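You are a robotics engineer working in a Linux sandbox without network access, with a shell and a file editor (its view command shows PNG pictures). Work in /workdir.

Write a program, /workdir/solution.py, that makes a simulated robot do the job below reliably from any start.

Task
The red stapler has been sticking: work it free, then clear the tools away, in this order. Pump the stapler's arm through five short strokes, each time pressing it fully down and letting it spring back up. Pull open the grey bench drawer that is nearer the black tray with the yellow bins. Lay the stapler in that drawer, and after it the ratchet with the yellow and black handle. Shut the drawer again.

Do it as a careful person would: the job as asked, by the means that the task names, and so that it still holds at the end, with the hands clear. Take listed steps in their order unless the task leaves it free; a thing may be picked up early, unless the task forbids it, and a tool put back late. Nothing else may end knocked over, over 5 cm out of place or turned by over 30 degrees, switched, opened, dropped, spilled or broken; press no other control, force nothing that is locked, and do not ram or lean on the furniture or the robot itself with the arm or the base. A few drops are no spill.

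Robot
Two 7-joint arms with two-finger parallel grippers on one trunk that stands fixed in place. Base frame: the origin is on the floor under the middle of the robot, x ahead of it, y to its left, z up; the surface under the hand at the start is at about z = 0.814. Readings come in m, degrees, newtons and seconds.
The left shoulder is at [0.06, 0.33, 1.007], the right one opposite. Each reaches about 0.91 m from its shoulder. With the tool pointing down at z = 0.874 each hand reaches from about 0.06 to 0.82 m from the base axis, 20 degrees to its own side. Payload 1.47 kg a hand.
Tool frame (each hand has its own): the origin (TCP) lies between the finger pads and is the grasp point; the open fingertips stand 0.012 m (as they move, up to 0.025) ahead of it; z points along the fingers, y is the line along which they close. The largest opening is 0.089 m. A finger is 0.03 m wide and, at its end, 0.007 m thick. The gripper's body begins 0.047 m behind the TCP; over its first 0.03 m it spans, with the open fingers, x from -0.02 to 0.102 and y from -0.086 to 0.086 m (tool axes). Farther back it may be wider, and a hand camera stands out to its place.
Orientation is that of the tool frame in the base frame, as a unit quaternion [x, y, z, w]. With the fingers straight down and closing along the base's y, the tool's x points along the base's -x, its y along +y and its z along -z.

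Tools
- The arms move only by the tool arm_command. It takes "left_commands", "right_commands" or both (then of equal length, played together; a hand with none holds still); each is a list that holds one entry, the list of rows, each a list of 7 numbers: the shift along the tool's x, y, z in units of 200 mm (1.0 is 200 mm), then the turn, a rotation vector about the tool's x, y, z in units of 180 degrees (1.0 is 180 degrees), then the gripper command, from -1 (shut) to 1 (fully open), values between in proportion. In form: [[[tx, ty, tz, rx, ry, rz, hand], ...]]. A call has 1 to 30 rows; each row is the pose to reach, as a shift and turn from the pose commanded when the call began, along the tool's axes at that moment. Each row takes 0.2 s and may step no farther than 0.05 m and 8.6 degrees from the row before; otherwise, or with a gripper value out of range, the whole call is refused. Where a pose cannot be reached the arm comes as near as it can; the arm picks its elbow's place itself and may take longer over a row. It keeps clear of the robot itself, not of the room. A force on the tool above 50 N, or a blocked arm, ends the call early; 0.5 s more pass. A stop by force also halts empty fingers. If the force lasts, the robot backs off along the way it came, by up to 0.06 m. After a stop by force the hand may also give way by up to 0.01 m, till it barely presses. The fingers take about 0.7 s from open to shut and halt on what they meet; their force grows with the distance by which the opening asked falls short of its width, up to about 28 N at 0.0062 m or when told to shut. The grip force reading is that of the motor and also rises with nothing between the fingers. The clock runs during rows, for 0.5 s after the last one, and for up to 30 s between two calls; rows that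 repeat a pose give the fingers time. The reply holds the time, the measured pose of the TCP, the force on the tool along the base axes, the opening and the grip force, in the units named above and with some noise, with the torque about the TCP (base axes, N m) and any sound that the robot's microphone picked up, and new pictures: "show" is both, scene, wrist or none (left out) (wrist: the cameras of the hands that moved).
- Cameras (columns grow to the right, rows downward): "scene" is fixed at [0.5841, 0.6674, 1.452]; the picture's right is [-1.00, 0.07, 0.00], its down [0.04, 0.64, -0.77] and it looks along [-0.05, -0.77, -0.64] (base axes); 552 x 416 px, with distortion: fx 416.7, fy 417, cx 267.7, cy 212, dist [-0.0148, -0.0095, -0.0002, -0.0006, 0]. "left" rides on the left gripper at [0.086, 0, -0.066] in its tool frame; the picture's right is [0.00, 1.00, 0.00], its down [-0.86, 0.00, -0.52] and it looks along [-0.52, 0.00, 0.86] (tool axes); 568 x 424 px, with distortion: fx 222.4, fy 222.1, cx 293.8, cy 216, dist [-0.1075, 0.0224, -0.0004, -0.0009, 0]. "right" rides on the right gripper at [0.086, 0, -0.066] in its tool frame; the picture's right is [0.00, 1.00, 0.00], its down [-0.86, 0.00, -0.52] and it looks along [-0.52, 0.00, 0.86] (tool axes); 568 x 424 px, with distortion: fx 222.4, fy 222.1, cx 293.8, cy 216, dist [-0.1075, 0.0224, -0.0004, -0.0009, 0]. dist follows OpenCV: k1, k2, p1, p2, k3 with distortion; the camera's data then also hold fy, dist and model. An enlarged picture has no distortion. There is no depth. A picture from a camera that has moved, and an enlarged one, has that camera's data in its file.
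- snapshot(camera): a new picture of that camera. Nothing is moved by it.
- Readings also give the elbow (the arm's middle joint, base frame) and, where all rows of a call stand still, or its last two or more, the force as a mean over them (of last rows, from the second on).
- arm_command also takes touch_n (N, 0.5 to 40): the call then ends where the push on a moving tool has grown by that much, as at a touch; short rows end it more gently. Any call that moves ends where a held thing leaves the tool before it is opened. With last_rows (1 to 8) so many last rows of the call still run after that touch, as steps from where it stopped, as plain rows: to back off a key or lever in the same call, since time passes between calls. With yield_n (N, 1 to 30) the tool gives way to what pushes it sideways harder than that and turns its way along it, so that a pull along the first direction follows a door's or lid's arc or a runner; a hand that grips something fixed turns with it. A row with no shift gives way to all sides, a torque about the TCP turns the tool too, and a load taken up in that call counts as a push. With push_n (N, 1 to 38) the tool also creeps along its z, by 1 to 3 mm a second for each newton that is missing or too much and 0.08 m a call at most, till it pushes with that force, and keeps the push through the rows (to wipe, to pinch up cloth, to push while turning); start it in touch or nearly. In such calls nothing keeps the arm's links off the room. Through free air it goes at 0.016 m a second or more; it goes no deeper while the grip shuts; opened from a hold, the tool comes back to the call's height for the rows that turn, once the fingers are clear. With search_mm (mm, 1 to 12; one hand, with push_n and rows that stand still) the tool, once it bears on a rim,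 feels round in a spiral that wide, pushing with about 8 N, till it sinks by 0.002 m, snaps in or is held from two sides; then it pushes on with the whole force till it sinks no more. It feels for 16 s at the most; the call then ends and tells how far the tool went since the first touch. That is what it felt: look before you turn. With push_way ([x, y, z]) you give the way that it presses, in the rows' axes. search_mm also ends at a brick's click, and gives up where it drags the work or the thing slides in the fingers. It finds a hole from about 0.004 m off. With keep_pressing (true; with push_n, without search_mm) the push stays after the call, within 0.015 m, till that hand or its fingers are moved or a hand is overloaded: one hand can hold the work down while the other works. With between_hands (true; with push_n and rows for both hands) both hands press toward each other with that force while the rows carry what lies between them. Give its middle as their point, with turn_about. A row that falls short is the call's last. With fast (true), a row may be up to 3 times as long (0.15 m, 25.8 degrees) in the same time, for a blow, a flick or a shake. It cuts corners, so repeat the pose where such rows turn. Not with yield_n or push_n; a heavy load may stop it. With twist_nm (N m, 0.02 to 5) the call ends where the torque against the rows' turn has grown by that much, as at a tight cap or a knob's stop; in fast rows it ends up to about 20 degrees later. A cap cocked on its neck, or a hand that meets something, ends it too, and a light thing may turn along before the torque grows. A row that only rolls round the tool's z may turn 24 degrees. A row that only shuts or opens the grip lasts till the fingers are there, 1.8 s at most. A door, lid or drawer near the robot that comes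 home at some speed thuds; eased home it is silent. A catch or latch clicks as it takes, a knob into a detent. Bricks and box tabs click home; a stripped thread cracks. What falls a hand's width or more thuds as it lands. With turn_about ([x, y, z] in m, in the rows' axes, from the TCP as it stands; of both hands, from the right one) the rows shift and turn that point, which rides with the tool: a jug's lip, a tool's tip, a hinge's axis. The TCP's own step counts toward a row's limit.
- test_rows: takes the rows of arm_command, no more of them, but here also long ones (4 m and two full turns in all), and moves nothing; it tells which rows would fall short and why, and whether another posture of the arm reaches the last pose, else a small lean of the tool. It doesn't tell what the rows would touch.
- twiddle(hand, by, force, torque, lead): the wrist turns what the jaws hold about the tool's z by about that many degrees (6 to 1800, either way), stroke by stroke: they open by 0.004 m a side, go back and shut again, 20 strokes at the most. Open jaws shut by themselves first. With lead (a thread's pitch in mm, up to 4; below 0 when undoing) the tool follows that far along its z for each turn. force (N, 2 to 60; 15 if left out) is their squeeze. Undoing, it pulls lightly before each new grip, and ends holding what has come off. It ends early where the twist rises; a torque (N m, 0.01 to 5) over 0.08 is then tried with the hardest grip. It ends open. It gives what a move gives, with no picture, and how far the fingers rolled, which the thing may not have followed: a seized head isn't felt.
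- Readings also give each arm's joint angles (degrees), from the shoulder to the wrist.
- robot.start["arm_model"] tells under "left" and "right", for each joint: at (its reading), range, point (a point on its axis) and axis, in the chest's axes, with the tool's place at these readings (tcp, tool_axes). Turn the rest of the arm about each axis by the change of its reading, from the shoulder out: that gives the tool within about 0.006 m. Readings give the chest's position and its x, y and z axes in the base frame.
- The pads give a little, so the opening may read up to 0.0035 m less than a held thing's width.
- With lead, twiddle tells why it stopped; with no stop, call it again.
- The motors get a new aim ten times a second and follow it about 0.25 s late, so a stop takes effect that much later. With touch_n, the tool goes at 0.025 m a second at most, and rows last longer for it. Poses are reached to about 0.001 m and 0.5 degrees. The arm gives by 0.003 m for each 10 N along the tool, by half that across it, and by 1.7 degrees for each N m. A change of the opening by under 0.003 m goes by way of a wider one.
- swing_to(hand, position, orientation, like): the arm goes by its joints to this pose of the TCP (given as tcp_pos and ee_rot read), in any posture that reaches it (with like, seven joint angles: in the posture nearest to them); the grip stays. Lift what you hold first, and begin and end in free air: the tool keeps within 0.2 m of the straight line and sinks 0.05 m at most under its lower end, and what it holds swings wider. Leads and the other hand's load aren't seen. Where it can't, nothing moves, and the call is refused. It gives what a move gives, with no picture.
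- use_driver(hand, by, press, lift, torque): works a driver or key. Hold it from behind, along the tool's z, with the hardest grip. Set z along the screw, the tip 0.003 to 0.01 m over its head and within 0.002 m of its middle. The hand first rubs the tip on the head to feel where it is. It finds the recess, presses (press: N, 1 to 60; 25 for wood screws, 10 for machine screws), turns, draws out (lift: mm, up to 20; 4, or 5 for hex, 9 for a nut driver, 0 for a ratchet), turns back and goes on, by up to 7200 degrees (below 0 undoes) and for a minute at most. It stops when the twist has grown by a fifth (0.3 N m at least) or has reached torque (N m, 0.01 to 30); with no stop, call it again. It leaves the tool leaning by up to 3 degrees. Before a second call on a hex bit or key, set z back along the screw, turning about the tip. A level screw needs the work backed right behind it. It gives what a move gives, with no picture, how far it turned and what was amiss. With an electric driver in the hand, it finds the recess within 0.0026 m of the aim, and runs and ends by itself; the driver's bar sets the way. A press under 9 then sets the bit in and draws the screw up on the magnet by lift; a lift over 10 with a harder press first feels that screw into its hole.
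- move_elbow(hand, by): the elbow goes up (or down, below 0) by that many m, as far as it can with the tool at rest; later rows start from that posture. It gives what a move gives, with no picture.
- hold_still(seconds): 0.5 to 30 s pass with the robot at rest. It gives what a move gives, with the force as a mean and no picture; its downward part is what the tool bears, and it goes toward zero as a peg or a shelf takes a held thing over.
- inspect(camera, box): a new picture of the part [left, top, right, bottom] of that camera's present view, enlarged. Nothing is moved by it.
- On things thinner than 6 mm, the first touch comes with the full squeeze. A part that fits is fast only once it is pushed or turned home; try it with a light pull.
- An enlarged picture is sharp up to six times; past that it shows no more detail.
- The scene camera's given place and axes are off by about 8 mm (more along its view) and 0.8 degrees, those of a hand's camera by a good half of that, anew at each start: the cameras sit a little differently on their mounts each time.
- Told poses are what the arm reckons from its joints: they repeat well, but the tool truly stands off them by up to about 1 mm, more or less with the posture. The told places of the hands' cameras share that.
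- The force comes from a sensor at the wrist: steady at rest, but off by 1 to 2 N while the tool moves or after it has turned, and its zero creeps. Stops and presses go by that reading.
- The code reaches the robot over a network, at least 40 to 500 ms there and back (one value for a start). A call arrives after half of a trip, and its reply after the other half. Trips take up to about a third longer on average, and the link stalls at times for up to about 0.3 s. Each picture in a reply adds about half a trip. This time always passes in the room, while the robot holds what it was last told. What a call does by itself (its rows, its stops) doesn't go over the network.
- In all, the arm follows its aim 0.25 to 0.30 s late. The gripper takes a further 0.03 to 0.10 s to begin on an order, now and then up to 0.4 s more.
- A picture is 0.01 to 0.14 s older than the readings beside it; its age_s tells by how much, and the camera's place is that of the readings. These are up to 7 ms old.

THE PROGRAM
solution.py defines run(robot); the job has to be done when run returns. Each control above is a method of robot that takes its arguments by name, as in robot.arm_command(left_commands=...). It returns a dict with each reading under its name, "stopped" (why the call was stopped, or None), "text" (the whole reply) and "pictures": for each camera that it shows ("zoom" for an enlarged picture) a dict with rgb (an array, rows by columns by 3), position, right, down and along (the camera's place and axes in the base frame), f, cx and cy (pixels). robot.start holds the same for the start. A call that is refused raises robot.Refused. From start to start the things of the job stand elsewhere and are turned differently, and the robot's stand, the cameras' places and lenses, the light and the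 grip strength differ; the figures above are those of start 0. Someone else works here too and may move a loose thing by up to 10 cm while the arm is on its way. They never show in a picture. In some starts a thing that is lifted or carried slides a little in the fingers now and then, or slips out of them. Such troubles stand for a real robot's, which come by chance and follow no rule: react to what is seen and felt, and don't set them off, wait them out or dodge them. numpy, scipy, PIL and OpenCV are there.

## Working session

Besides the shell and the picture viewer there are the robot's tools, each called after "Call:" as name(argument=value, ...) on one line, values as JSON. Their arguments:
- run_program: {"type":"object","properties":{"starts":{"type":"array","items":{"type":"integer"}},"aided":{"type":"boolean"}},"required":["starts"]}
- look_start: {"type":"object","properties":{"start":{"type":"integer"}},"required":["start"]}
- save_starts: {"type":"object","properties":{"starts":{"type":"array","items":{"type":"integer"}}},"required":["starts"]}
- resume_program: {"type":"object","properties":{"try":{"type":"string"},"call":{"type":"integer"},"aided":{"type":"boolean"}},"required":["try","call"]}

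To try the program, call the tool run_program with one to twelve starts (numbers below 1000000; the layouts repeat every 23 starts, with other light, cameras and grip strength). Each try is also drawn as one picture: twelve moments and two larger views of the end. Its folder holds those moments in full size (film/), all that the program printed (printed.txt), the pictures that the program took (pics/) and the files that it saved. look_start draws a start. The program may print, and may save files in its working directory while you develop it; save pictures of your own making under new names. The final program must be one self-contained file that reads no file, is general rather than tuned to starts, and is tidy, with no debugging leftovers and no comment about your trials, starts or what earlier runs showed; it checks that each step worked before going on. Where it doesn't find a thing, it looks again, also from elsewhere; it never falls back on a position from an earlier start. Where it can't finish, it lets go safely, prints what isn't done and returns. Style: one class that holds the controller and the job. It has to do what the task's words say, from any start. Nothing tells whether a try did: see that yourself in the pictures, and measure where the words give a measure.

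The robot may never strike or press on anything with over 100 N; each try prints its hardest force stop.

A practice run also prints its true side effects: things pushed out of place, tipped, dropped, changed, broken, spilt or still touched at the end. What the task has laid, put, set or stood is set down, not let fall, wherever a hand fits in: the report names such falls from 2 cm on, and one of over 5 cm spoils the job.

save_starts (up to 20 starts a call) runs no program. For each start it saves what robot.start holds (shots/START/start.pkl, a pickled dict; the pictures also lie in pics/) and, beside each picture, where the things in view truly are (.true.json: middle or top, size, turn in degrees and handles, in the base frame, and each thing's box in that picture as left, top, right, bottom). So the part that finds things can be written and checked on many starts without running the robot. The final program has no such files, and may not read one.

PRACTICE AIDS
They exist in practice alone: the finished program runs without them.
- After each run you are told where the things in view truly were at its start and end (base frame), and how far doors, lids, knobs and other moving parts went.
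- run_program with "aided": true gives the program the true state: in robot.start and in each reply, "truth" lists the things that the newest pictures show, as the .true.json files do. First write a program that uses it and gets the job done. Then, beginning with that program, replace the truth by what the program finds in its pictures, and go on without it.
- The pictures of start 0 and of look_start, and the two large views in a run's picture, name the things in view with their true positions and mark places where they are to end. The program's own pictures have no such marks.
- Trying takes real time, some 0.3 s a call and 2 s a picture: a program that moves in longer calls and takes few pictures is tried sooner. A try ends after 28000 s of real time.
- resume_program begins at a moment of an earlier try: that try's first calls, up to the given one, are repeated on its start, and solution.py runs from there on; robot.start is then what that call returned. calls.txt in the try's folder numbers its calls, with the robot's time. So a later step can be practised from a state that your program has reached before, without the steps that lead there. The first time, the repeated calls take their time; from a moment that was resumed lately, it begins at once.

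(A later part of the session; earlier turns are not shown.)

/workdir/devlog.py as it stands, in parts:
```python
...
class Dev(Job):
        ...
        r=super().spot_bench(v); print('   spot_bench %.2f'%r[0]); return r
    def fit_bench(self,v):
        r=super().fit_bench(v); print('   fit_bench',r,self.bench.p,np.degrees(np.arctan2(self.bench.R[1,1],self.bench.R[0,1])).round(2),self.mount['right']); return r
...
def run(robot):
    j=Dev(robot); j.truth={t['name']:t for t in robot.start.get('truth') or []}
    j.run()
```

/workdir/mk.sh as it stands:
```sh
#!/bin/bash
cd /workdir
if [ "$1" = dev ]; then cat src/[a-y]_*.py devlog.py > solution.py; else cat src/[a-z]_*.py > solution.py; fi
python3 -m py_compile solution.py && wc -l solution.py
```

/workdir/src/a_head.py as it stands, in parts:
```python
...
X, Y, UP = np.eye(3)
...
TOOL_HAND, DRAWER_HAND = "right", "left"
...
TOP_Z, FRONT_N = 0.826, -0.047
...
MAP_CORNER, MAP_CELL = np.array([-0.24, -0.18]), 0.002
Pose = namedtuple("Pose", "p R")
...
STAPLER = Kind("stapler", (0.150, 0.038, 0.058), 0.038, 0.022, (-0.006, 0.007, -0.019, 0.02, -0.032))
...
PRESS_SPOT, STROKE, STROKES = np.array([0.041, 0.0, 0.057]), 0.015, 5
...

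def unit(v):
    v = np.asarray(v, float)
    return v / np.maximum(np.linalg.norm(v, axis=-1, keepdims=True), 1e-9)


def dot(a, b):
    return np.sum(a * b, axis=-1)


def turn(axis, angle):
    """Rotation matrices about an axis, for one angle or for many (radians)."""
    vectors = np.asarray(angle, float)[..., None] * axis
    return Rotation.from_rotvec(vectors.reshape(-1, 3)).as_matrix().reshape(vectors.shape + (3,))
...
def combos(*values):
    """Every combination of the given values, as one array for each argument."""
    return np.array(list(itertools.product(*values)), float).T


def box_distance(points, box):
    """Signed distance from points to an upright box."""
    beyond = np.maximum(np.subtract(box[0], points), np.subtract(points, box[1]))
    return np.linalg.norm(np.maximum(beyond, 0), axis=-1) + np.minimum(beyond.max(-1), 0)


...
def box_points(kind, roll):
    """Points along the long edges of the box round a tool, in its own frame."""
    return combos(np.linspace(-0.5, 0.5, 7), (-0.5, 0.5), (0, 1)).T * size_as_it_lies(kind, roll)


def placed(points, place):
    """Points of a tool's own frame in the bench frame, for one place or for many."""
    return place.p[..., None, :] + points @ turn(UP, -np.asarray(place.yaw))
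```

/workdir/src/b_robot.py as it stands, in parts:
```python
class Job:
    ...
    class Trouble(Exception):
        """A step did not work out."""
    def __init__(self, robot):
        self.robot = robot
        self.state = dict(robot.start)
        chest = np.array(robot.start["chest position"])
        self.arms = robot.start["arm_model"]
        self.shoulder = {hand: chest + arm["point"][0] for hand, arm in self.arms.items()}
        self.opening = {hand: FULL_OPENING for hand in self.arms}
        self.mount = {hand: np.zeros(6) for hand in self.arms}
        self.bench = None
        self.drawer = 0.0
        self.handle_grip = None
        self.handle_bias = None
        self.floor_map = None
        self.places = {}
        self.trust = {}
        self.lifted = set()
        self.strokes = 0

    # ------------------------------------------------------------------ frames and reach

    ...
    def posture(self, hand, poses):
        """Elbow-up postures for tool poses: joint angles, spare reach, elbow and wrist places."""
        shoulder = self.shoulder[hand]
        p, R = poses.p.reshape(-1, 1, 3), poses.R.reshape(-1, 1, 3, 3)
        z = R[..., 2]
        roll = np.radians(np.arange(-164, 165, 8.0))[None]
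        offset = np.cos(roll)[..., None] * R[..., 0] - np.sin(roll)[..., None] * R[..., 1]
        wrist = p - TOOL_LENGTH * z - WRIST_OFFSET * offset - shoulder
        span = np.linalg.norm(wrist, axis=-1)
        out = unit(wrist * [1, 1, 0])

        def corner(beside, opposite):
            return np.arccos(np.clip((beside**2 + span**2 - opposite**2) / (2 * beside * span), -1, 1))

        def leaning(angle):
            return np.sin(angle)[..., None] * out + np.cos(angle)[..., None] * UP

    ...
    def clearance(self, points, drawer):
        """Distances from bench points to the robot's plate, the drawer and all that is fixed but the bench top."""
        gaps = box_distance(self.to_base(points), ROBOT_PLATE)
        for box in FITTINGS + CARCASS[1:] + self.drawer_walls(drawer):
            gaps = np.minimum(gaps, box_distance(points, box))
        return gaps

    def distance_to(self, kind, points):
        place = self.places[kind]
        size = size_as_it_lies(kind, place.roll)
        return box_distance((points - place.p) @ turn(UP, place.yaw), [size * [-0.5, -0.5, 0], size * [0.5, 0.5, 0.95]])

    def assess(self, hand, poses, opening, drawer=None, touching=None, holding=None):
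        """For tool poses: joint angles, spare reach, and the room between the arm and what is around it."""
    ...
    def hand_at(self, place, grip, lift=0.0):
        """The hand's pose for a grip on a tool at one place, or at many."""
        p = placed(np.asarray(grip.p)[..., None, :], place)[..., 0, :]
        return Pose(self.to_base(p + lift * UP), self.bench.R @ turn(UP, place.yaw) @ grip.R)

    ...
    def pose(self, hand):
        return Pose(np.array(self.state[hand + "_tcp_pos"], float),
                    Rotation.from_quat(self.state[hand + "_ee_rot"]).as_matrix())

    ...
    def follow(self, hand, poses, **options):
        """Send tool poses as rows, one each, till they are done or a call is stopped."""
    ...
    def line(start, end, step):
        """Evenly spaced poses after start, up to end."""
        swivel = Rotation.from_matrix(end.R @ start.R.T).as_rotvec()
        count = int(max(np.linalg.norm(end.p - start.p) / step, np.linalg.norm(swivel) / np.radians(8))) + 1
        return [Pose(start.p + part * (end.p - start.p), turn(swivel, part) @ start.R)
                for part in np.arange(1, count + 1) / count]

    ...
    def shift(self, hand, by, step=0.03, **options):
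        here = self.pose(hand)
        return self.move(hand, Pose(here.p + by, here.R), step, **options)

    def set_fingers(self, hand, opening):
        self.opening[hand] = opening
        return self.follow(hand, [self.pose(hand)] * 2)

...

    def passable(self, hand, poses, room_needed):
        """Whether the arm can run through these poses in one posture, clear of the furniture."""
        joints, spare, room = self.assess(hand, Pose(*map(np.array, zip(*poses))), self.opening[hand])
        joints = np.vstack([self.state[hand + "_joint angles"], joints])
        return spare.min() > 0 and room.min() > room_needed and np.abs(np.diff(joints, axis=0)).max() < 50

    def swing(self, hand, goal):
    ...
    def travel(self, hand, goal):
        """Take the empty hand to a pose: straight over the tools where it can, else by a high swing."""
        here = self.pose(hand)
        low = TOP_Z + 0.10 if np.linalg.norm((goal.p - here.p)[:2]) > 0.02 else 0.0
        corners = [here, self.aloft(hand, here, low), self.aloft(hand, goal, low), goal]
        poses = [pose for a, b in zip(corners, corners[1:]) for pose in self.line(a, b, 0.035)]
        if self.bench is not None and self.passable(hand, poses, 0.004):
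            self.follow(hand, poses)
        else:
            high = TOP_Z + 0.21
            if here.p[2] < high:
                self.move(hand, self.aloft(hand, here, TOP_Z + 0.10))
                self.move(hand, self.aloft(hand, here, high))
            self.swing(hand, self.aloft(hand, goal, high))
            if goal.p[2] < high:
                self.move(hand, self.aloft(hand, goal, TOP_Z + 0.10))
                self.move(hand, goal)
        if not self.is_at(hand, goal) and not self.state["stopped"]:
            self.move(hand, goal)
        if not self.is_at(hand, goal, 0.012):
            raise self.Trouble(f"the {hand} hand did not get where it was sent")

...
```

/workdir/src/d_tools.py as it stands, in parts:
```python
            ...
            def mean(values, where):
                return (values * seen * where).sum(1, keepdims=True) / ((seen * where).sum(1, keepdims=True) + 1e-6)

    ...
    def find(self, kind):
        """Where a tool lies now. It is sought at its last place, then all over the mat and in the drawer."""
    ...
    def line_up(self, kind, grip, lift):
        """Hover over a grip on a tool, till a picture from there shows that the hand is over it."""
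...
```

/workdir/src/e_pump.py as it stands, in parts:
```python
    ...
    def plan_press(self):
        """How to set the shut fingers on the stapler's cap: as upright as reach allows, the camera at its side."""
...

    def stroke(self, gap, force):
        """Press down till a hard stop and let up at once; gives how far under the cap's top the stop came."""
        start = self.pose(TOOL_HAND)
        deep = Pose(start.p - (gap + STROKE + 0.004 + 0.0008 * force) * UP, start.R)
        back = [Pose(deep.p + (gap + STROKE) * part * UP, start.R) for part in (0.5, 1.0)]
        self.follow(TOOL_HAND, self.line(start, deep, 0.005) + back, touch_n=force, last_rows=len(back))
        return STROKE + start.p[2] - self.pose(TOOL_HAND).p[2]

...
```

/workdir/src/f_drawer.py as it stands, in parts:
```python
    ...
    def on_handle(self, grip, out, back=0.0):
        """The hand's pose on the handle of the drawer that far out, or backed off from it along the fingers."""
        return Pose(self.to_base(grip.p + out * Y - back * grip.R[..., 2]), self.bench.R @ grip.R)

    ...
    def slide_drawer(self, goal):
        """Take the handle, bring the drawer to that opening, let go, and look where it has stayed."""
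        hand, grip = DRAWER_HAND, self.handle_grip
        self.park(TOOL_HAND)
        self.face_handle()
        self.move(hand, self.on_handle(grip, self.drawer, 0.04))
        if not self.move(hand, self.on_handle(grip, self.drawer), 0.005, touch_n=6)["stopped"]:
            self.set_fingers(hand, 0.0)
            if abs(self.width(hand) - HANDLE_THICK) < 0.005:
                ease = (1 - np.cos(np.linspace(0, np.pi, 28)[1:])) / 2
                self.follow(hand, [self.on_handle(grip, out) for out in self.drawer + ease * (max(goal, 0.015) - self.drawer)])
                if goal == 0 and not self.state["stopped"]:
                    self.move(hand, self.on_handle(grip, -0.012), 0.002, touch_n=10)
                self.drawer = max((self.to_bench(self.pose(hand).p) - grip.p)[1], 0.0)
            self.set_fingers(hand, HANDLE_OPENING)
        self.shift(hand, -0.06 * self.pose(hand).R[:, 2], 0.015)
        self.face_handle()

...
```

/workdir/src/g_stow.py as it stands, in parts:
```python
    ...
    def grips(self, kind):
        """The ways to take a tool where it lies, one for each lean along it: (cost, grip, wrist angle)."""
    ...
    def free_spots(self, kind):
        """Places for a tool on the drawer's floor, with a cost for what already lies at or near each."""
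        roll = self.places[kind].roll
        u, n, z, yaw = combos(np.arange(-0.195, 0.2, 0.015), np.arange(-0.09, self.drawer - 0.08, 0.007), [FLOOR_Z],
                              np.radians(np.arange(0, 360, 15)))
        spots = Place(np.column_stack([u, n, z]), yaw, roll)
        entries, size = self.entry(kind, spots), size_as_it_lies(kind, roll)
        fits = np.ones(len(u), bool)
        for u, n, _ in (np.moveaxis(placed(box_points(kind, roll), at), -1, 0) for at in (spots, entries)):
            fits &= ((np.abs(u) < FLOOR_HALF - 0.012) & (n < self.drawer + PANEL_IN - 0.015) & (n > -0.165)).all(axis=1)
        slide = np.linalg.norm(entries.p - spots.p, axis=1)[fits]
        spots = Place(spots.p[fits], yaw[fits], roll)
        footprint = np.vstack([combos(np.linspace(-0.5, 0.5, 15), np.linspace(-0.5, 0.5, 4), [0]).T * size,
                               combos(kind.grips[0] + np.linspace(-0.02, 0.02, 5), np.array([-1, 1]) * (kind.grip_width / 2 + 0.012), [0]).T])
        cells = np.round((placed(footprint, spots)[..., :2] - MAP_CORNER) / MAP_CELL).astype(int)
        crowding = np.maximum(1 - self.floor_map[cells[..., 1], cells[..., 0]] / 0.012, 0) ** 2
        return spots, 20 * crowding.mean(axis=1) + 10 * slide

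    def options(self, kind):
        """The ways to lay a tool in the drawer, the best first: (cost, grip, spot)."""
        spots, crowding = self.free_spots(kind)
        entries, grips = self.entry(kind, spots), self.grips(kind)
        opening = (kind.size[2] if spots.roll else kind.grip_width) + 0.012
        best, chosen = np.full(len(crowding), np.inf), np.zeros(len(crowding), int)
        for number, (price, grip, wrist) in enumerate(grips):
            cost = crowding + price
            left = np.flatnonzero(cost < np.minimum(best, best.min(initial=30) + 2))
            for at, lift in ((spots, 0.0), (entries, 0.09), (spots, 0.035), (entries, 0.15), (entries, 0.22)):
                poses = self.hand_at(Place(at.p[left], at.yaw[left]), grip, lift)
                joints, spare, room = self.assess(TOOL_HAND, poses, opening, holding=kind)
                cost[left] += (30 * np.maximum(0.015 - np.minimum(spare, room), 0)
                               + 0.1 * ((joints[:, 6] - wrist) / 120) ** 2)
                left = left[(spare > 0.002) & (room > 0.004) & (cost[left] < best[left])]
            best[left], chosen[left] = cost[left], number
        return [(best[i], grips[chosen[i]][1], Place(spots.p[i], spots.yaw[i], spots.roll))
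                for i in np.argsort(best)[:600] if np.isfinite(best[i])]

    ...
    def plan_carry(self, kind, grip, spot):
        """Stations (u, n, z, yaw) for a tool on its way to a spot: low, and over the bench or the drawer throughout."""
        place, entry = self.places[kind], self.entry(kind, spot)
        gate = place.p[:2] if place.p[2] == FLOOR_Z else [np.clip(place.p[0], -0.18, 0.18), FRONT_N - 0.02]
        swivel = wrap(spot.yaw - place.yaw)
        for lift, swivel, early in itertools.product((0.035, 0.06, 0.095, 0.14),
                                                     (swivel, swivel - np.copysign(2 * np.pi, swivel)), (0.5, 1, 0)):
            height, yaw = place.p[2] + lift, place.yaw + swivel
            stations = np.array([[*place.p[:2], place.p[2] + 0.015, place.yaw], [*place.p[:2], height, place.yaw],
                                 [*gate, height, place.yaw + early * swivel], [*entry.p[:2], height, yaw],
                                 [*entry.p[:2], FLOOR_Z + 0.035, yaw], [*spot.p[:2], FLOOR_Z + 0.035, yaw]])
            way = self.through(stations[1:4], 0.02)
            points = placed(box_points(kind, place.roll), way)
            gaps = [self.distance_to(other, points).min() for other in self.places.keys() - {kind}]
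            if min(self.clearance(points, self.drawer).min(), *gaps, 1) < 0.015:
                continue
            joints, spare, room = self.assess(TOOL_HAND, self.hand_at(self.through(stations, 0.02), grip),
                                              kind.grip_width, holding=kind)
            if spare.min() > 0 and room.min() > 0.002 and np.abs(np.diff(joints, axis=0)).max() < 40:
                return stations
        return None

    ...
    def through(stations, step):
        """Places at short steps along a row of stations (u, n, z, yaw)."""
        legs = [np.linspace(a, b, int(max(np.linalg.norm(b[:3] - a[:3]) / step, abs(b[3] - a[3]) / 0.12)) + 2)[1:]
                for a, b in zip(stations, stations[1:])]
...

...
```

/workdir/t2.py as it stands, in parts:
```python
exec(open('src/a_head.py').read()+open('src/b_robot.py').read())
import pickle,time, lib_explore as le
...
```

```bash
cd /workdir && python3 - <<'E'
a=open('src/a_head.py').read()
a=a.replace('''    beyond = np.maximum(np.subtract(box[0], points), np.subtract(points, box[1]))
    return np.linalg.norm(np.maximum(beyond, 0), axis=-1) + np.minimum(beyond.max(-1), 0)
''','''    beyond = np.array([np.abs(values - (low + high) / 2) - (high - low) / 2
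                       for values, low, high in zip(np.moveaxis(points, -1, 0), *box)])
    return np.linalg.norm(np.maximum(beyond, 0), axis=0) + np.minimum(beyond.max(axis=0), 0)
''')
a=a.replace('''def unit(v):
    v = np.asarray(v, float)
    return v / np.maximum(np.linalg.norm(v, axis=-1, keepdims=True), 1e-9)


def dot(a, b):
    return np.sum(a * b, axis=-1)
''','''def dot(a, b):
    return np.einsum("...i,...i", a, b)


def unit(v):
    return v / np.maximum(np.sqrt(dot(v, v)), 1e-9)[..., None]
''')
open('src/a_head.py','w').write(a)
b=open('src/b_robot.py').read()
b=b.replace("span = np.linalg.norm(wrist, axis=-1)","span = np.sqrt(dot(wrist, wrist))")
b=b.replace('''    def passable(self, hand, poses, room_needed):
        """Whether the arm can run through these poses in one posture, clear of the furniture."""
        joints, spare, room = self.assess(hand, Pose(*map(np.array, zip(*poses))), self.opening[hand])
        joints = np.vstack([self.state[hand + "_joint angles"], joints])
        return spare.min() > 0 and room.min() > room_needed and np.abs(np.diff(joints, axis=0)).max() < 50
''','''    def passable(self, hand, poses):
        """Whether the arm can run through these poses in one posture, clear of what is around it."""
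        joints, spare, room = self.assess(hand, Pose(*map(np.array, zip(*poses))), self.opening[hand])
        joints = np.vstack([self.state[hand + "_joint angles"], joints])
        return (spare.min() > -0.002 and room.min() > min(0.012, room[0], room[-1]) - 0.002
                and np.abs(np.diff(joints, axis=0)).max() < 60)
''')
b=b.replace("self.passable(hand, poses, 0.004)","self.passable(hand, poses)")
b=b.replace("low = TOP_Z + 0.10 if np.linalg.norm((goal.p - here.p)[:2]) > 0.02 else 0.0","low = TOP_Z + 0.10 if np.linalg.norm((goal.p - here.p)[:2]) > 0.04 else 0.0")
open('src/b_robot.py','w').write(b)
e=open('src/e_pump.py').read()
old=e[e.index("    def stroke("):]
e=e.replace(old,'''    def stroke(self, gap):
        """Press down till a hard stop and let up at once; gives how far under the cap's top the stop came."""
        start = self.pose(TOOL_HAND)
        deep = Pose(start.p - (gap + STROKE + 0.014 + 0.0008 * self.press_force) * UP, start.R)
        back = [Pose(deep.p + (gap + STROKE) * part * UP, start.R) for part in (0.5, 1.0)]
        self.follow(TOOL_HAND, self.line(start, deep, 0.005) + back, touch_n=self.press_force, last_rows=len(back))
        return STROKE + start.p[2] - self.pose(TOOL_HAND).p[2]

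    def pump(self):
        """Make the strokes that are still missing. Each is felt to hit the bottom and seen to come back up."""
        gap = 0.010
        if self.find(STAPLER).roll:
            raise self.Trouble("the stapler lies on its side")
        aim = self.plan_press()
        self.set_fingers(TOOL_HAND, aim.opening)
        while not self.line_up(STAPLER, aim, gap).dip:
            if self.strokes == STROKES:
                return
            short = STROKE - self.stroke(gap)
            if abs(short) > 0.005:
                self.press_force += 4 * int(short > 0)
                self.shift(TOOL_HAND, (0.01 - short) * UP)
                raise self.Trouble("a stroke did not end on the stapler's stop")
            self.strokes += 1
        raise self.Trouble("the stapler's arm stays down")

''')
open('src/e_pump.py','w').write(e)
b=open('src/b_robot.py').read()
b=b.replace("        self.strokes = 0\n","        self.strokes = 0\n        self.press_force = 12\n")
open('src/b_robot.py','w').write(b)
f=open('src/f_drawer.py').read()
f=f.replace("max(goal, 0.015)","max(goal, 0.008)").replace("self.on_handle(grip, -0.012), 0.002, touch_n=10","self.on_handle(grip, -0.012), 0.0008, touch_n=10")
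open('src/f_drawer.py','w').write(f)
g=open('src/g_stow.py').read()
g=g.replace("np.arange(-0.195, 0.2, 0.015)","np.arange(-0.18, 0.19, 0.02)")
open('src/g_stow.py','w').write(g)
E
python3 t11.py; ./mk.sh dev
```

```text
0 press 0 x-0.1 pull [ 0.   -0.77 -0.64] 1.0 0.0 0.348 | st 0 [-0.006  0.026] 0.066 [-0.12   0.036] 210 h0.035 sw0 sl0.00 | ra 0 [0.037 0.026] 0.044 [-0.1    0.204] 195 h0.095 sw127 sl0.00 10s
1 press 5 x0.1 pull [ 0.   -0.77 -0.64] 1.0 0.0 0.348 | st 10 [-0.007  0.028] 0.066 [-0.12   0.043] 345 h0.095 sw38 sl0.00 | ra 20 [0.032 0.03 ] 0.044 [-0.1    0.204] 15 h0.095 sw22 sl0.00 8s
2 press 0 x0.0 pull [ 0.   -0.77 -0.64] 1.0 0.0 0.348 | st 20 [-0.003  0.029] 0.066 [-0.14   0.036] 135 h0.095 sw15 sl0.00 | ra 10 [0.039 0.028] 0.044 [-0.1    0.204] 195 h0.095 sw93 sl0.00 10s
3 press 0 x-0.1 pull [ 0.   -0.77 -0.64] 1.0 0.0 0.348 | st 0 [-0.006  0.026] 0.066 [-0.1    0.036] 210 h0.035 sw1 sl0.00 | ra 12 [0.037 0.03 ] 0.044 [-0.1    0.204] 195 h0.095 sw154 sl0.00 8s
4 press 30 x-0.0 pull [ 0.   -0.77 -0.64] 1.0 0.0 0.348 | st 40 [0.004 0.034] 0.066 [-0.02   0.029] 150 h0.095 sw19 sl0.00 | ra 0 [0.037 0.026] 0.044 [-0.1    0.057] 165 h0.095 sw140 sl0.00 7s
5 press 0 x0.1 pull [ 0.   -0.77 -0.64] 1.0 0.0 0.348 | st 0 [-0.006  0.026] 0.066 [-0.12   0.036] 30 h0.035 sw16 sl0.00 | ra 0 [0.037 0.026] 0.044 [-0.1    0.204] 195 h0.095 sw94 sl0.00 8s
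6 press 0 x0.2 pull [ 0.   -0.77 -0.64] 1.0 0.0 0.348 | st 0 [-0.006  0.026] 0.066 [-0.08   0.043] 345 h0.095 sw24 sl0.00 | ra 10 [0.035 0.028] 0.044 [-0.1    0.204] 15 h0.095 sw9 sl0.00 7s
7 press 10 x0.0 pull [ 0.   -0.77 -0.64] 1.0 0.0 0.348 | st 0 [-0.006  0.026] 0.066 [-0.14   0.036] 330 h0.095 sw56 sl0.00 | ra 0 [0.037 0.026] 0.044 [-0.     0.064] 180 h0.095 sw88 sl0.00 8s
8 press 0 x-0.1 pull [ 0.   -0.77 -0.64] 1.0 0.0 0.348 | st 20 [-0.003  0.029] 0.066 [-0.12   0.043] 150 h0.095 sw27 sl0.00 | ra 10 [0.039 0.028] 0.044 [-0.1    0.204] 195 h0.095 sw90 sl0.00 9s
9 press 0 x0.0 pull [ 0.   -0.77 -0.64] 1.0 0.0 0.348 | st 0 [-0.006  0.026] 0.066 [-0.14   0.043] 150 h0.095 sw78 sl0.00 | ra 0 [0.037 0.026] 0.044 [-0.1    0.204] 195 h0.035 sw-63 sl0.00 8s
10 press 20 x0.1 pull [ 0.5  -0.5  -0.71] -0.9 -0.003 0.222 | st 30 [-0.002  0.03 ] 0.066 [0.04  0.015] 60 h0.095 sw-70 sl0.04 | ra 10 [0.035 0.028] 0.044 [-0.1    0.078] 195 h0.140 sw-40 sl0.00 3s
11 press 30 x-0.3 pull [ 0.   -0.77 -0.64] 1.0 0.0 0.348 | st 21 [-0.01   0.032] 0.066 [-0.1    0.036] 330 h0.095 sw41 sl0.00 | ra 10 [0.039 0.028] 0.044 [-0.1    0.204] 195 h0.095 sw78 sl0.00 9s
12 press 35 x0.2 pull [ 0.   -0.77 -0.64] 1.0 0.0 0.348 | st 31 [-0.012  0.032] 0.066 [-0.08   0.036] 330 h0.095 sw44 sl0.00 | ra 30 [0.029 0.03 ] 0.044 [-0.1    0.204] 15 h0.095 sw31 sl0.00 8s
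13 press 10 x0.2 pull [-0.5  -0.66 -0.56] -0.9 0.003 0.228 | st 6 [-0.006  0.028] 0.066 [-0.1    0.085] 15 h0.095 sw38 sl0.00 | ra 30 [0.045 0.03 ] 0.044 [-0.04   0.085] 0 h0.095 sw-40 sl0.00 3s
14 press 20 x0.2 pull [ 0.   -0.77 -0.64] 1.0 0.0 0.348 | st 20 [-0.009  0.029] 0.066 [-0.12   0.036] 315 h0.095 sw34 sl0.00 | ra 12 [0.04 0.03] 0.030 [-0.1    0.204] 195 h0.095 sw94 sl0.00 7s
15 press 0 x-0.0 pull [ 0.   -0.77 -0.64] 1.0 0.0 0.348 | st 0 [-0.006  0.026] 0.066 [-0.12   0.036] 210 h0.035 sw22 sl0.00 | ra 10 [0.035 0.028] 0.044 [-0.1    0.204] 15 h0.095 sw-9 sl0.00 9s
16 press 0 x0.2 pull [ 0.   -0.77 -0.64] 1.0 0.0 0.348 | st 0 [-0.006  0.026] 0.066 [-0.14   0.036] 330 h0.095 sw-11 sl0.00 | ra 0 [0.037 0.026] 0.044 [-0.1    0.204] 195 h0.095 sw170 sl0.00 10s
17 press 0 x0.0 pull [ 0.   -0.77 -0.64] 1.0 0.0 0.348 | st 0 [-0.006  0.026] 0.066 [-0.14   0.036] 210 h0.035 sw13 sl0.00 | ra 20 [0.032 0.03 ] 0.044 [-0.1    0.204] 15 h0.095 sw2 sl0.00 10s
18 press 0 x-0.1 pull [ 0.   -0.77 -0.64] 1.0 0.0 0.348 | st 6 [-0.006  0.028] 0.066 [-0.14  0.05] 150 h0.095 sw66 sl0.00 | ra 20 [0.032 0.03 ] 0.044 [-0.1    0.204] 15 h0.095 sw6 sl0.00 9s
19 press 0 x0.2 pull [ 0.   -0.77 -0.64] 1.0 0.0 0.348 | st 0 [-0.006  0.026] 0.066 [-0.08   0.043] 30 h0.035 sw-2 sl0.00 | ra 10 [0.035 0.028] 0.044 [-0.1    0.204] 195 h0.035 sw-52 sl0.00 11s
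20 press 50 x0.4 pull [-0.   -0.57 -0.82] -1.0 -0.025 0.246 | st 32 [-0.026  0.034] 0.066 [-0.   -0.02] 225 h0.095 sw-35 sl0.08 | ra 30 [0.029 0.03 ] 0.044 [-0.1    0.099] 195 h0.035 sw-65 sl0.00 5s
21 press 20 x0.2 pull [ 0.   -0.77 -0.64] 1.0 0.0 0.348 | st 21 [-0.01   0.032] 0.066 [-0.12   0.036] 315 h0.095 sw51 sl0.00 | ra 10 [0.039 0.028] 0.044 [-0.1    0.204] 195 h0.035 sw14 sl0.00 10s
22 press 0 x0.2 pull [-0.5  -0.66 -0.56] 0.9 0.028 0.330 | st 0 [-0.006  0.026] 0.066 [0.14  0.043] 315 h0.095 sw79 sl0.00 | ra 30 [0.029 0.03 ] 0.044 [-0.     0.036] 15 h0.095 sw52 sl0.00 9s
1125 solution.py
```

```bash
cd /workdir && python3 - <<'E'
g=open('src/g_stow.py').read()
old=g[g.index("        footprint = np.vstack("):g.index("    def options(")]
g=g.replace(old,'''        body = combos(np.linspace(-0.5, 0.5, 15), np.linspace(-0.5, 0.5, 4), [0.5]).T * size
        fingers = combos(np.linspace(-1, 1, 5), (-1, 1), [0]).T * [0.02, kind.grip_width / 2 + 0.012, 0]
        points = placed(np.vstack([body, fingers + kind.grips[0] * X]), spots)
        cells = np.round((points[..., :2] - MAP_CORNER) / MAP_CELL).astype(int)
        apart = self.floor_map[cells[..., 1], cells[..., 0]]
        for other in self.places.keys() - {kind}:
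            apart = np.minimum(apart, 3 * (self.distance_to(other, points) - 0.012))
        return spots, 20 * (np.maximum(1 - apart / 0.012, 0) ** 2).mean(axis=1) + 10 * slide

''')
old=g[g.index("            way = self.through(stations[1:4], 0.02)"):g.index("            if spare.min() > 0 and room.min() > 0.002")]
g=g.replace(old,'''            way, body = self.through(stations, 0.02), box_points(kind, place.roll)
            if self.clearance(placed(body, self.through(stations[1:4], 0.02)), self.drawer).min() < 0.015:
                continue
            gaps = [self.distance_to(other, placed(body, way)).min(axis=1) for other in self.places.keys() - {kind}]
            if any(gap.min() < min(0.015, gap[0], gap[-1]) for gap in gaps):
                continue
            joints, spare, room = self.assess(TOOL_HAND, self.hand_at(way, grip), kind.grip_width, holding=kind)
''')
open('src/g_stow.py','w').write(g)
E
python3 t11.py 13 10 22; ./mk.sh dev
cat > rep.sh <<'E'
#!/bin/bash
# brief report of runs: ./rep.sh 008
for d in runs/$1_*; do echo "== $d"; grep -E "!!|Stopped|Error|Traceback|spot_bench|fit_bench|stroke [0-9-]|handle [0-9]|plan |heard|left the tool" $d/printed.txt | sed 's/ M\[[^]]*\]//; s/ q\[[^]]*\]//; s/ F\[[^]]*\]//' | grep -v stroke/stroke | python3 -c "
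import sys,re
o=[]
for l in sys.stdin:
    l=re.sub(r'(\.\d{4})\d+',r'\1',l.strip()); l=re.sub(' +',' ',l)
    if l.startswith('fit_bench'): l=' '.join(l.split()[:2])
    if l.startswith('stroke'): l=l[7:]
    o.append(l[:170])
print('; '.join(o))"; done
E
chmod +x rep.sh
python3 - <<'E'
d=open('/workdir/devlog.py').read()
d=d.replace("    j.run()\n","    j.run()\n    print(('.'*79+'\\n')*22)\n")
open('/workdir/devlog.py','w').write(d)
E
./mk.sh dev
```

```text
13 press 10 x0.2 pull [-0.5  -0.66 -0.56] -0.9 0.003 0.228 | st 6 [-0.006  0.028] 0.066 [-0.1    0.085] 15 h0.095 sw38 sl0.00 | ra 21 [0.043 0.031] 0.044 [-0.02  -0.013] 30 h0.095 sw-11 sl0.10 6s
10 press 20 x0.1 pull [ 0.5  -0.5  -0.71] -0.9 -0.003 0.222 | st 30 [-0.002  0.03 ] 0.066 [0.04  0.015] 60 h0.095 sw-70 sl0.04 | ra 10 [0.035 0.028] 0.044 [-0.1    0.078] 195 h0.140 sw-40 sl0.00 2s
22 press 0 x0.2 pull [-0.5  -0.66 -0.56] 0.9 0.028 0.330 | st 0 [-0.006  0.026] 0.066 [0.14  0.043] 315 h0.095 sw79 sl0.00 | ra 30 [0.029 0.03 ] 0.044 [-0.04   0.036] 15 h0.095 sw52 sl0.00 6s
1128 solution.py
1129 solution.py
```

Call:
run_program(starts=[13,20,10,3,21,4], aided=true)

```text
start 13: the program ran to its end; ended at 301 s after 134 calls; force stops 0; side effects: none; picture: runs/008_start13/film.png
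truly, at the start (base frame, m): stapler arm middle [0.735, -0.428, 0.867], turned to -0.0 degrees (shut 0.0, open 9.0); right bench drawer middle [0.627, -0.23, 0.679], slid to 0.0 (shut 0.0, open 0.36); stapler middle [0.736, -0.428, 0.842], turned -158.0 degrees; ratchet middle [0.721, -0.71, 0.842], turned 86.0 degrees; scale power key middle [0.539, -0.2, 0.869], slid to -0.0 (shut 0.0, open 0.002); tare key middle [0.511, -0.228, 0.869], slid to -0.0 (shut 0.0, open 0.002); parts bin middle [0.25, -0.698, 0.877], turned -135.0 degrees
truly, at the end (base frame, m): right bench drawer middle [0.627, -0.23, 0.679], slid to 0.0 (shut 0.0, open 0.36); parts bin middle [0.25, -0.698, 0.877], turned -135.0 degrees; tare key middle [0.511, -0.228, 0.869], slid to -0.0 (shut 0.0, open 0.002); parts bin middle [0.131, -0.815, 0.877], turned -134.0 degrees
truly, parts that move: stapler arm turns from 0 (shut) to 9 (open) degrees: -0 at the start, -0 to -0 on the way, -0 at the end; right bench drawer slides from 0 (shut) to 360 (open) mm: 0 at the start, 0 to 227.1 on the way, 0 at the end; scale power key slides from 0 (shut) to 2 (open) mm: -0 at the start, -0 to -0 on the way, -0 at the end; tare key slides from 0 (shut) to 2 (open) mm: -0 at the start, -0 to -0 on the way, -0 at the end; down key slides from 0 (shut) to 2 (open) mm: -0 at the start, -0 to -0 on the way, -0 at the end; come key slides from 0 (shut) to 2 (open) mm: -0 at the start, -0 to -0 on the way, -0 at the end; remote power key slides from 0 (shut) to 2 (open) mm: -0 at the start, -0 to -0 on the way, -0 at the end; lift key slides from 0 (shut) to 2 (open) mm: -0 at the start, -0 to -0 on the way, -0 at the end
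handle/travel n7 [0.0334 0.0447 0.7373] F[-0.3, -0.3, 0.0] M[0.03, -0.02, 0.04] w0.0324 q[147, -73, -119, 132, 4, -12, -160] 
   handle 27 -0.005499999999999949 -0.0044999999999999485 was 0.0 true 0.0
131 t294.6 l park/travel n7 [0.0338 0.0435 0.9267] F[0.5, 0.1, 0.0] M[-0.03, 0.03, -0.04] w0.0324 q[132, -47, -96, 137, 10, 3, -140] 
132 t296.1 l park/travel n4 [0.0329 0.0451 1.0352] F[-0.4, -0.5, 0.1] M[0.05, -0.02, 0.05] w0.0324 q[119, -40, -79, 132, 11, 17, -130] 
133 t300.0 l travel/swing n0 [0.3186 0.5389 1.1074] F[-1.7, 0.4, 0.5] M[-0.09, -0.23, 0.01] w0.0324 q[-37, -28, 2, 120, 1, 88, -1] 
134 t301.3 r park/travel n3 [-0.4171 -0.1967  1.1065] F[-0.3, 0.1, 0.1] M[-0.02, -0.04, 0.0] w0.0888 q[-6, -31, -20, 120, -10, 89, 11] 
...............................................................................
...............................................................................
...............................................................................
...............................................................................
...............................................................................
...............................................................................
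...............................................................................
...............................................................................
...............................................................................
...............................................................................
...............................................................................
...............................................................................
...............................................................................
...............................................................................
...............................................................................
...............................................................................
...............................................................................
...............................................................................
...............................................................................
...............................................................................
...............................................................................
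...............................................................................

start 20: the program ran to its end; ended at 100 s after 46 calls; force stops 0; side effects: none; picture: runs/008_start20/film.png
truly, at the start (base frame, m): stapler arm middle [0.882, -0.09, 0.867], turned to -0.0 degrees (shut 0.0, open 9.0); right bench drawer middle [0.706, 0.081, 0.679], slid to 0.0 (shut 0.0, open 0.36); stapler middle [0.883, -0.09, 0.842], turned 171.0 degrees; ratchet middle [0.805, -0.188, 0.842], turned -10.0 degrees; scale power key middle [0.622, 0.04, 0.869], slid to -0.0 (shut 0.0, open 0.002); tare key middle [0.622, 0.0, 0.869], slid to -0.0 (shut 0.0, open 0.002); parts scale middle [0.725, 0.115, 0.863], turned -90.0 degrees
truly, at the end (base frame, m): stapler arm middle [0.882, -0.09, 0.867], turned to -0.0 degrees (shut 0.0, open 9.0); right bench drawer middle [0.706, 0.081, 0.679], slid to 0.0 (shut 0.0, open 0.36); stapler middle [0.883, -0.09, 0.842], turned 171.0 degrees; ratchet middle [0.805, -0.188, 0.842], turned -10.0 degrees; nut middle [0.63, 0.523, 0.844], turned 25.0 degrees; print key middle [0.655, 0.655, 0.901], slid to -0.0 (shut 0.0, open 0.002); nut middle [0.652, 0.565, 0.844], turned -21.0 degrees; nut middle [0.658, 0.532, 0.844], turned 2.0 degrees; steel parts dish middle [0.66, 0.535, 0.847], turned -90.0 degrees; printer power key middle [0.655, 0.735, 0.901], slid to -0.0 (shut 0.0, open 0.002); nut middle [0.69, 0.546, 0.844], turned -44.0 degrees
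truly, parts that move: stapler arm turns from 0 (shut) to 9 (open) degrees: -0 at the start, -0 to -0 on the way, -0 at the end; right bench drawer slides from 0 (shut) to 360 (open) mm: 0 at the start, 0 to 0 on the way, 0 at the end; scale power key slides from 0 (shut) to 2 (open) mm: -0 at the start, -0 to -0 on the way, -0 at the end; tare key slides from 0 (shut) to 2 (open) mm: -0 at the start, -0 to -0 on the way, -0 at the end; print key slides from 0 (shut) to 2 (open) mm: -0 at the start, -0 to -0 on the way, -0 at the end; printer power key slides from 0 (shut) to 2 (open) mm: -0 at the start, -0 to -0 on the way, -0 at the end; remote power key slides from 0 (shut) to 2 (open) mm: -0 at the start, -0 to -0 on the way, -0 at the end; down key slides from 0 (shut) to 2 (open) mm: -0 at the start, -0 to -0 on the way, -0 at the end
, 57, 50, 59, -56] 
43 t92.2 r line_up/travel n14 [-0.1816 -0.4022  0.9128] F[0.2, 0.2, -0.2] M[-0.01, 0.0, -0.01] w0.0 q[26, 74, -31, 36, 46, 26, 71] 
   see 15 stapler None true (array([-0.1722, -0.3765,  0.826 ]), np.float64(-1.727266077508009), 0)
!! TROUBLE the stapler is no longer where it was
Stopped, since the stapler is no longer where it was. Not done: pump the stapler; open the drawer; lay the stapler in the drawer; lay the ratchet in the drawer; shut the drawer.
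45 t94.3 l park/travel n3 [0.4376 0.1772 1.1069] F[0.3, 0.5, 1.3] M[-0.07, 0.05, 0.0] w0.0888 q[-37, -28, 1, 121, 0, 87, -1] 
46 t100.0 r park/travel n24 [-0.6034  0.1755  1.1075] F[0.3, 0.1, -0.3] M[-0.02, 0.06, -0.02] w0.0 q[23, -40, -38, 119, -23, 94, 24] 
...............................................................................
...............................................................................
...............................................................................
...............................................................................
...............................................................................
...............................................................................
...............................................................................
...............................................................................
...............................................................................
...............................................................................
...............................................................................
...............................................................................
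...............................................................................
...............................................................................
...............................................................................
...............................................................................
...............................................................................
...............................................................................
...............................................................................
...............................................................................
...............................................................................
...............................................................................

start 10: the program ran to its end; ended at 282 s after 127 calls; force stops 0; side effects: none; picture: runs/008_start10/film.png
truly, at the start (base frame, m): stapler arm middle [0.836, -0.107, 0.867], turned to -0.0 degrees (shut 0.0, open 9.0); right bench drawer middle [0.706, 0.181, 0.679], slid to 0.0 (shut 0.0, open 0.36); stapler middle [0.835, -0.108, 0.842], turned 40.0 degrees; ratchet middle [0.695, -0.261, 0.842], turned -34.0 degrees; scale power key middle [0.622, 0.14, 0.869], slid to -0.0 (shut 0.0, open 0.002); tare key middle [0.622, 0.1, 0.869], slid to -0.0 (shut 0.0, open 0.002)
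truly, at the end (base frame, m): stapler arm middle [0.487, 0.217, 0.698], turned to -0.0 degrees (shut 0.0, open 9.0); right bench drawer middle [0.485, 0.181, 0.679], slid to 0.2208 (shut 0.0, open 0.36); stapler middle [0.484, 0.22, 0.673], turned -30.0 degrees; bench drawer2 top [0.577, 0.181, 0.649], turned -90.0 degrees; ratchet middle [0.695, -0.261, 0.842], turned -34.0 degrees; nut middle [0.63, 0.623, 0.844], turned 25.0 degrees; bolt middle [0.658, 0.457, 0.839], turned 66.0 degrees; nut middle [0.664, 0.604, 0.844], turned -90.0 degrees; nut middle [0.658, 0.632, 0.844], turned 2.0 degrees; nut middle [0.652, 0.665, 0.844], turned -21.0 degrees; steel parts dish middle [0.66, 0.635, 0.847], turned -90.0 degrees
truly, parts that move: stapler arm turns from 0 (shut) to 9 (open) degrees: -0 at the start, -0 to 1.1 on the way, -0 at the end; right bench drawer slides from 0 (shut) to 360 (open) mm: 0 at the start, 0 to 221 on the way, 220.8 at the end; scale power key slides from 0 (shut) to 2 (open) mm: -0 at the start, -0 to -0 on the way, -0 at the end; tare key slides from 0 (shut) to 2 (open) mm: -0 at the start, -0 to -0 on the way, -0 at the end; remote power key slides from 0 (shut) to 2 (open) mm: -0 at the start, -0 to -0 on the way, -0 at the end; down key slides from 0 (shut) to 2 (open) mm: -0 at the start, -0 to -0 on the way, -0 at the end; lift key slides from 0 (shut) to 2 (open) mm: -0 at the start, -0 to -0 on the way, -0 at the end; come key slides from 0 (shut) to 2 (open) mm: -0 at the start, -0 to -0 on the way, -0 at the end
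 ]), np.float64(-2.1649136603782657), 0)
!! TROUBLE the ratchet is no longer where it was
Stopped, since the ratchet is no longer where it was. Not done: lay the ratchet in the drawer; shut the drawer.
124 t276.4 l travel/swing n0 [0.3394 0.1755 1.1069] F[-0.8, 0.5, 0.6] M[-0.07, -0.11, 0.0] w0.0324 q[-37, -28, 2, 120, 0, 88, -2] 
125 t277.3 r park/travel n1 [-0.4636 -0.2179  0.9256] F[0.5, 0.0, 0.2] M[0.04, 0.08, -0.03] w0.0439 q[-20, 42, 40, 75, -36, 68, -121] 
126 t278.9 r park/travel n4 [-0.4631 -0.2171  1.0352] F[0.6, -0.2, -0.2] M[0.05, 0.08, -0.02] w0.0439 q[-16, 40, 40, 58, -33, 84, -127] 
127 t282.2 r travel/swing n0 [-0.6998  0.1767  1.1068] F[0.1, -0.2, -0.3] M[0.05, 0.0, -0.01] w0.0439 q[-37, -28, 2, 120, 1, 88, -2] 
...............................................................................
...............................................................................
...............................................................................
...............................................................................
...............................................................................
...............................................................................
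...............................................................................
...............................................................................
...............................................................................
...............................................................................
...............................................................................
...............................................................................
...............................................................................
...............................................................................
...............................................................................
...............................................................................
...............................................................................
...............................................................................
...............................................................................
...............................................................................
...............................................................................
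...............................................................................

start 3: the program ran to its end; ended at 268 s after 110 calls; force stops 0; side effects: none; picture: runs/008_start3/film.png
truly, at the start (base frame, m): stapler arm middle [0.628, -0.317, 0.867], turned to -0.0 degrees (shut 0.0, open 9.0); right bench drawer middle [0.875, -0.053, 0.679], slid to 0.0 (shut 0.0, open 0.36); stapler middle [0.628, -0.318, 0.842], turned 74.0 degrees; ratchet middle [0.798, -0.505, 0.842], turned 86.0 degrees; parts bin middle [0.378, -0.638, 0.877], turned -134.0 degrees; parts bin middle [0.497, -0.521, 0.877], turned -135.0 degrees
truly, at the end (base frame, m): stapler arm middle [0.877, -0.219, 0.69], turned to -0.0 degrees (shut 0.0, open 9.0); right bench drawer middle [0.875, -0.053, 0.679], slid to -0.0 (shut 0.0, open 0.36); parts bin middle [0.378, -0.638, 0.877], turned -134.0 degrees; parts bin middle [0.497, -0.521, 0.877], turned -135.0 degrees
truly, parts that move: stapler arm turns from 0 (shut) to 9 (open) degrees: -0 at the start, -0 to 0.1 on the way, -0 at the end; right bench drawer slides from 0 (shut) to 360 (open) mm: 0 at the start, 0 to 345.1 on the way, -0 at the end; tare key slides from 0 (shut) to 2 (open) mm: -0 at the start, -0 to -0 on the way, -0 at the end; scale power key slides from 0 (shut) to 2 (open) mm: -0 at the start, -0 to -0 on the way, -0 at the end; remote power key slides from 0 (shut) to 2 (open) mm: -0 at the start, -0 to -0 on the way, -0 at the end; down key slides from 0 (shut) to 2 (open) mm: -0 at the start, -0 to -0 on the way, -0 at the end; lift key slides from 0 (shut) to 2 (open) mm: -0 at the start, -0 to -0 on the way, -0 at the end; come key slides from 0 (shut) to 2 (open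) mm: -0 at the start, -0 to -0 on the way, -0 at the end
_fingers n2 [-0.      0.0034  0.7018] F[0.3, 0.1, -0.1] M[-0.01, 0.02, -0.03] w0.0323 q[-10, 68, 43, 80, 94, -4, -55] 
106 t259.3 l slide_drawer/shift n5 [-0.0002  0.0493  0.7408] F[0.1, -0.1, -0.1] M[0.01, 0.01, -0.01] w0.0323 q[-16, 57, 42, 92, 109, -1, -66] 
107 t260.8 l face_handle/travel n3 [-0.0001  0.0503  0.7423] F[0.2, -0.1, -0.3] M[0.01, 0.0, 0.0] w0.0323 q[-17, 57, 43, 92, 110, 0, -68] 
   handle 25 0.012000000000000066 0.012500000000000067 was 0.0 true -0.0
109 t266.8 l park/travel n24 [0.02   0.5904 1.1091] F[0.4, -0.3, -0.8] M[0.06, 0.06, 0.0] w0.0323 q[-37, -28, 1, 120, 1, 88, -1] 
110 t268.3 r park/travel n3 [-0.7148 -0.145   1.1072] F[0.0, 0.5, -0.1] M[-0.08, 0.01, 0.0] w0.0888 q[22, -39, -37, 119, -22, 94, 24] 
...............................................................................
...............................................................................
...............................................................................
...............................................................................
...............................................................................
...............................................................................
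...............................................................................
...............................................................................
...............................................................................
...............................................................................
...............................................................................
...............................................................................
...............................................................................
...............................................................................
...............................................................................
...............................................................................
...............................................................................
...............................................................................
...............................................................................
...............................................................................
...............................................................................
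...............................................................................

start 21: the program ran to its end; ended at 78 s after 46 calls; force stops 0; side effects: none; picture: runs/008_start21/film.png
truly, at the start (base frame, m): stapler arm middle [0.805, -0.231, 0.867], turned to -0.0 degrees (shut 0.0, open 9.0); right bench drawer middle [0.945, 0.018, 0.679], slid to 0.0 (shut 0.0, open 0.36); stapler middle [0.806, -0.232, 0.842], turned 128.0 degrees; ratchet middle [0.557, -0.187, 0.842], turned -134.0 degrees; parts bin middle [0.449, -0.568, 0.877], turned -134.0 degrees; parts bin middle [0.568, -0.45, 0.877], turned -135.0 degrees
truly, at the end (base frame, m): stapler arm middle [0.805, -0.231, 0.867], turned to -0.0 degrees (shut 0.0, open 9.0); right bench drawer middle [0.945, 0.018, 0.679], slid to 0.0 (shut 0.0, open 0.36); stapler middle [0.806, -0.232, 0.842], turned 128.0 degrees; ratchet middle [0.557, -0.187, 0.842], turned -134.0 degrees; parts bin middle [0.449, -0.568, 0.877], turned -134.0 degrees; parts bin middle [0.568, -0.45, 0.877], turned -135.0 degrees
truly, parts that move: stapler arm turns from 0 (shut) to 9 (open) degrees: -0 at the start, -0 to -0 on the way, -0 at the end; right bench drawer slides from 0 (shut) to 360 (open) mm: 0 at the start, 0 to 0 on the way, 0 at the end; tare key slides from 0 (shut) to 2 (open) mm: -0 at the start, -0 to -0 on the way, -0 at the end; remote power key slides from 0 (shut) to 2 (open) mm: -0 at the start, -0 to -0 on the way, -0 at the end; down key slides from 0 (shut) to 2 (open) mm: -0 at the start, -0 to -0 on the way, -0 at the end; lift key slides from 0 (shut) to 2 (open) mm: -0 at the start, -0 to -0 on the way, -0 at the end; come key slides from 0 (shut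) to 2 (open) mm: -0 at the start, -0 to -0 on the way, -0 at the end; scale power key slides from 0 (shut) to 2 (open) mm: -0 at the start, -0 to -0 on the way, -0 at the end
17, 34, 118, 54, 10, -55] 
43 t72.0 r line_up/travel n7 [-0.2745 -0.3185  0.9213] F[0.8, -0.1, 0.3] M[0.0, 0.11, 0.0] w0.0 q[4, 56, 2, 48, 0, 57, -22] 
   see 15 stapler None true (array([-0.2746, -0.2777,  0.826 ]), np.float64(-1.6906899024893522), 0)
!! TROUBLE the stapler is no longer where it was
Stopped, since the stapler is no longer where it was. Not done: pump the stapler; open the drawer; lay the stapler in the drawer; lay the ratchet in the drawer; shut the drawer.
45 t73.6 l park/travel n3 [-0.0815  0.5913  1.107 ] F[0.4, -0.1, -0.7] M[0.0, 0.06, 0.0] w0.0888 q[-36, -28, 1, 120, 0, 88, -1] 
46 t78.3 r park/travel n20 [-0.8159 -0.1479  1.1064] F[0.5, -0.3, -0.2] M[0.04, 0.06, 0.0] w0.0 q[-14, -29, -16, 120, -7, 88, 7] 
...............................................................................
...............................................................................
...............................................................................
...............................................................................
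...............................................................................
...............................................................................
...............................................................................
...............................................................................
...............................................................................
...............................................................................
...............................................................................
...............................................................................
...............................................................................
...............................................................................
...............................................................................
...............................................................................
...............................................................................
...............................................................................
...............................................................................
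...............................................................................
...............................................................................
...............................................................................

start 4: the program ran to its end; ended at 54 s after 27 calls; force stops 0; side effects: none; picture: runs/008_start4/film.png
truly, at the start (base frame, m): stapler arm middle [0.919, -0.38, 0.867], turned to -0.0 degrees (shut 0.0, open 9.0); right bench drawer middle [0.91, -0.018, 0.679], slid to 0.0 (shut 0.0, open 0.36); stapler middle [0.917, -0.38, 0.842], turned -5.0 degrees; ratchet middle [0.65, -0.242, 0.842], turned 70.0 degrees; parts bin middle [0.533, -0.486, 0.877], turned -135.0 degrees; parts bin middle [0.414, -0.603, 0.877], turned -134.0 degrees
truly, at the end (base frame, m): stapler arm middle [1.01, -0.386, 0.867], turned to -0.0 degrees (shut 0.0, open 9.0); right bench drawer middle [0.91, -0.018, 0.679], slid to 0.0 (shut 0.0, open 0.36); stapler middle [1.008, -0.386, 0.842], turned -4.0 degrees; ratchet middle [0.65, -0.242, 0.842], turned 70.0 degrees; parts bin middle [0.414, -0.603, 0.877], turned -134.0 degrees; parts bin middle [0.533, -0.486, 0.877], turned -135.0 degrees
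truly, parts that move: stapler arm turns from 0 (shut) to 9 (open) degrees: -0 at the start, -0 to -0 on the way, -0 at the end; right bench drawer slides from 0 (shut) to 360 (open) mm: 0 at the start, 0 to 0 on the way, 0 at the end; tare key slides from 0 (shut) to 2 (open) mm: -0 at the start, -0 to -0 on the way, -0 at the end; scale power key slides from 0 (shut) to 2 (open) mm: -0 at the start, -0 to -0 on the way, -0 at the end; remote power key slides from 0 (shut) to 2 (open) mm: -0 at the start, -0 to -0 on the way, -0 at the end; down key slides from 0 (shut) to 2 (open) mm: -0 at the start, -0 to -0 on the way, -0 at the end; lift key slides from 0 (shut) to 2 (open) mm: -0 at the start, -0 to -0 on the way, -0 at the end; come key slides from 0 (shut) to 2 (open) mm: -0 at the start, -0 to -0 on the way, -0 at the end
 arm is out of reach
24 t46.9 r look_at/travel n3 [-0.299  -0.4676  0.9475] F[0.3, 0.2, 0.3] M[-0.02, 0.08, 0.0] w0.0888 q[-6, 56, -7, 54, 46, 37, -13] 
   see 10 stapler [-0.1894 -0.5295  0.826 ] 131 roll 0.0 dip 0.00 trust 0.60 err [0.3 0.3 0. ] -0.6
!! TROUBLE the stapler's arm is out of reach
Stopped, since the stapler's arm is out of reach. Not done: pump the stapler; open the drawer; lay the stapler in the drawer; lay the ratchet in the drawer; shut the drawer.
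26 t49.1 l park/travel n3 [-0.0318  0.5914  1.1079] F[-0.5, 0.9, 0.3] M[-0.13, -0.08, -0.01] w0.0888 q[-37, -28, 1, 120, 1, 88, -1] 
27 t53.7 r park/travel n19 [-0.7643 -0.1469  1.1079] F[0.1, -0.1, 0.0] M[0.02, 0.03, 0.01] w0.0888 q[-6, -31, -20, 120, -10, 89, 10] 
...............................................................................
...............................................................................
...............................................................................
...............................................................................
...............................................................................
...............................................................................
...............................................................................
...............................................................................
...............................................................................
...............................................................................
...............................................................................
...............................................................................
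...............................................................................
...............................................................................
...............................................................................
...............................................................................
...............................................................................
...............................................................................
...............................................................................
...............................................................................
...............................................................................
...............................................................................
```

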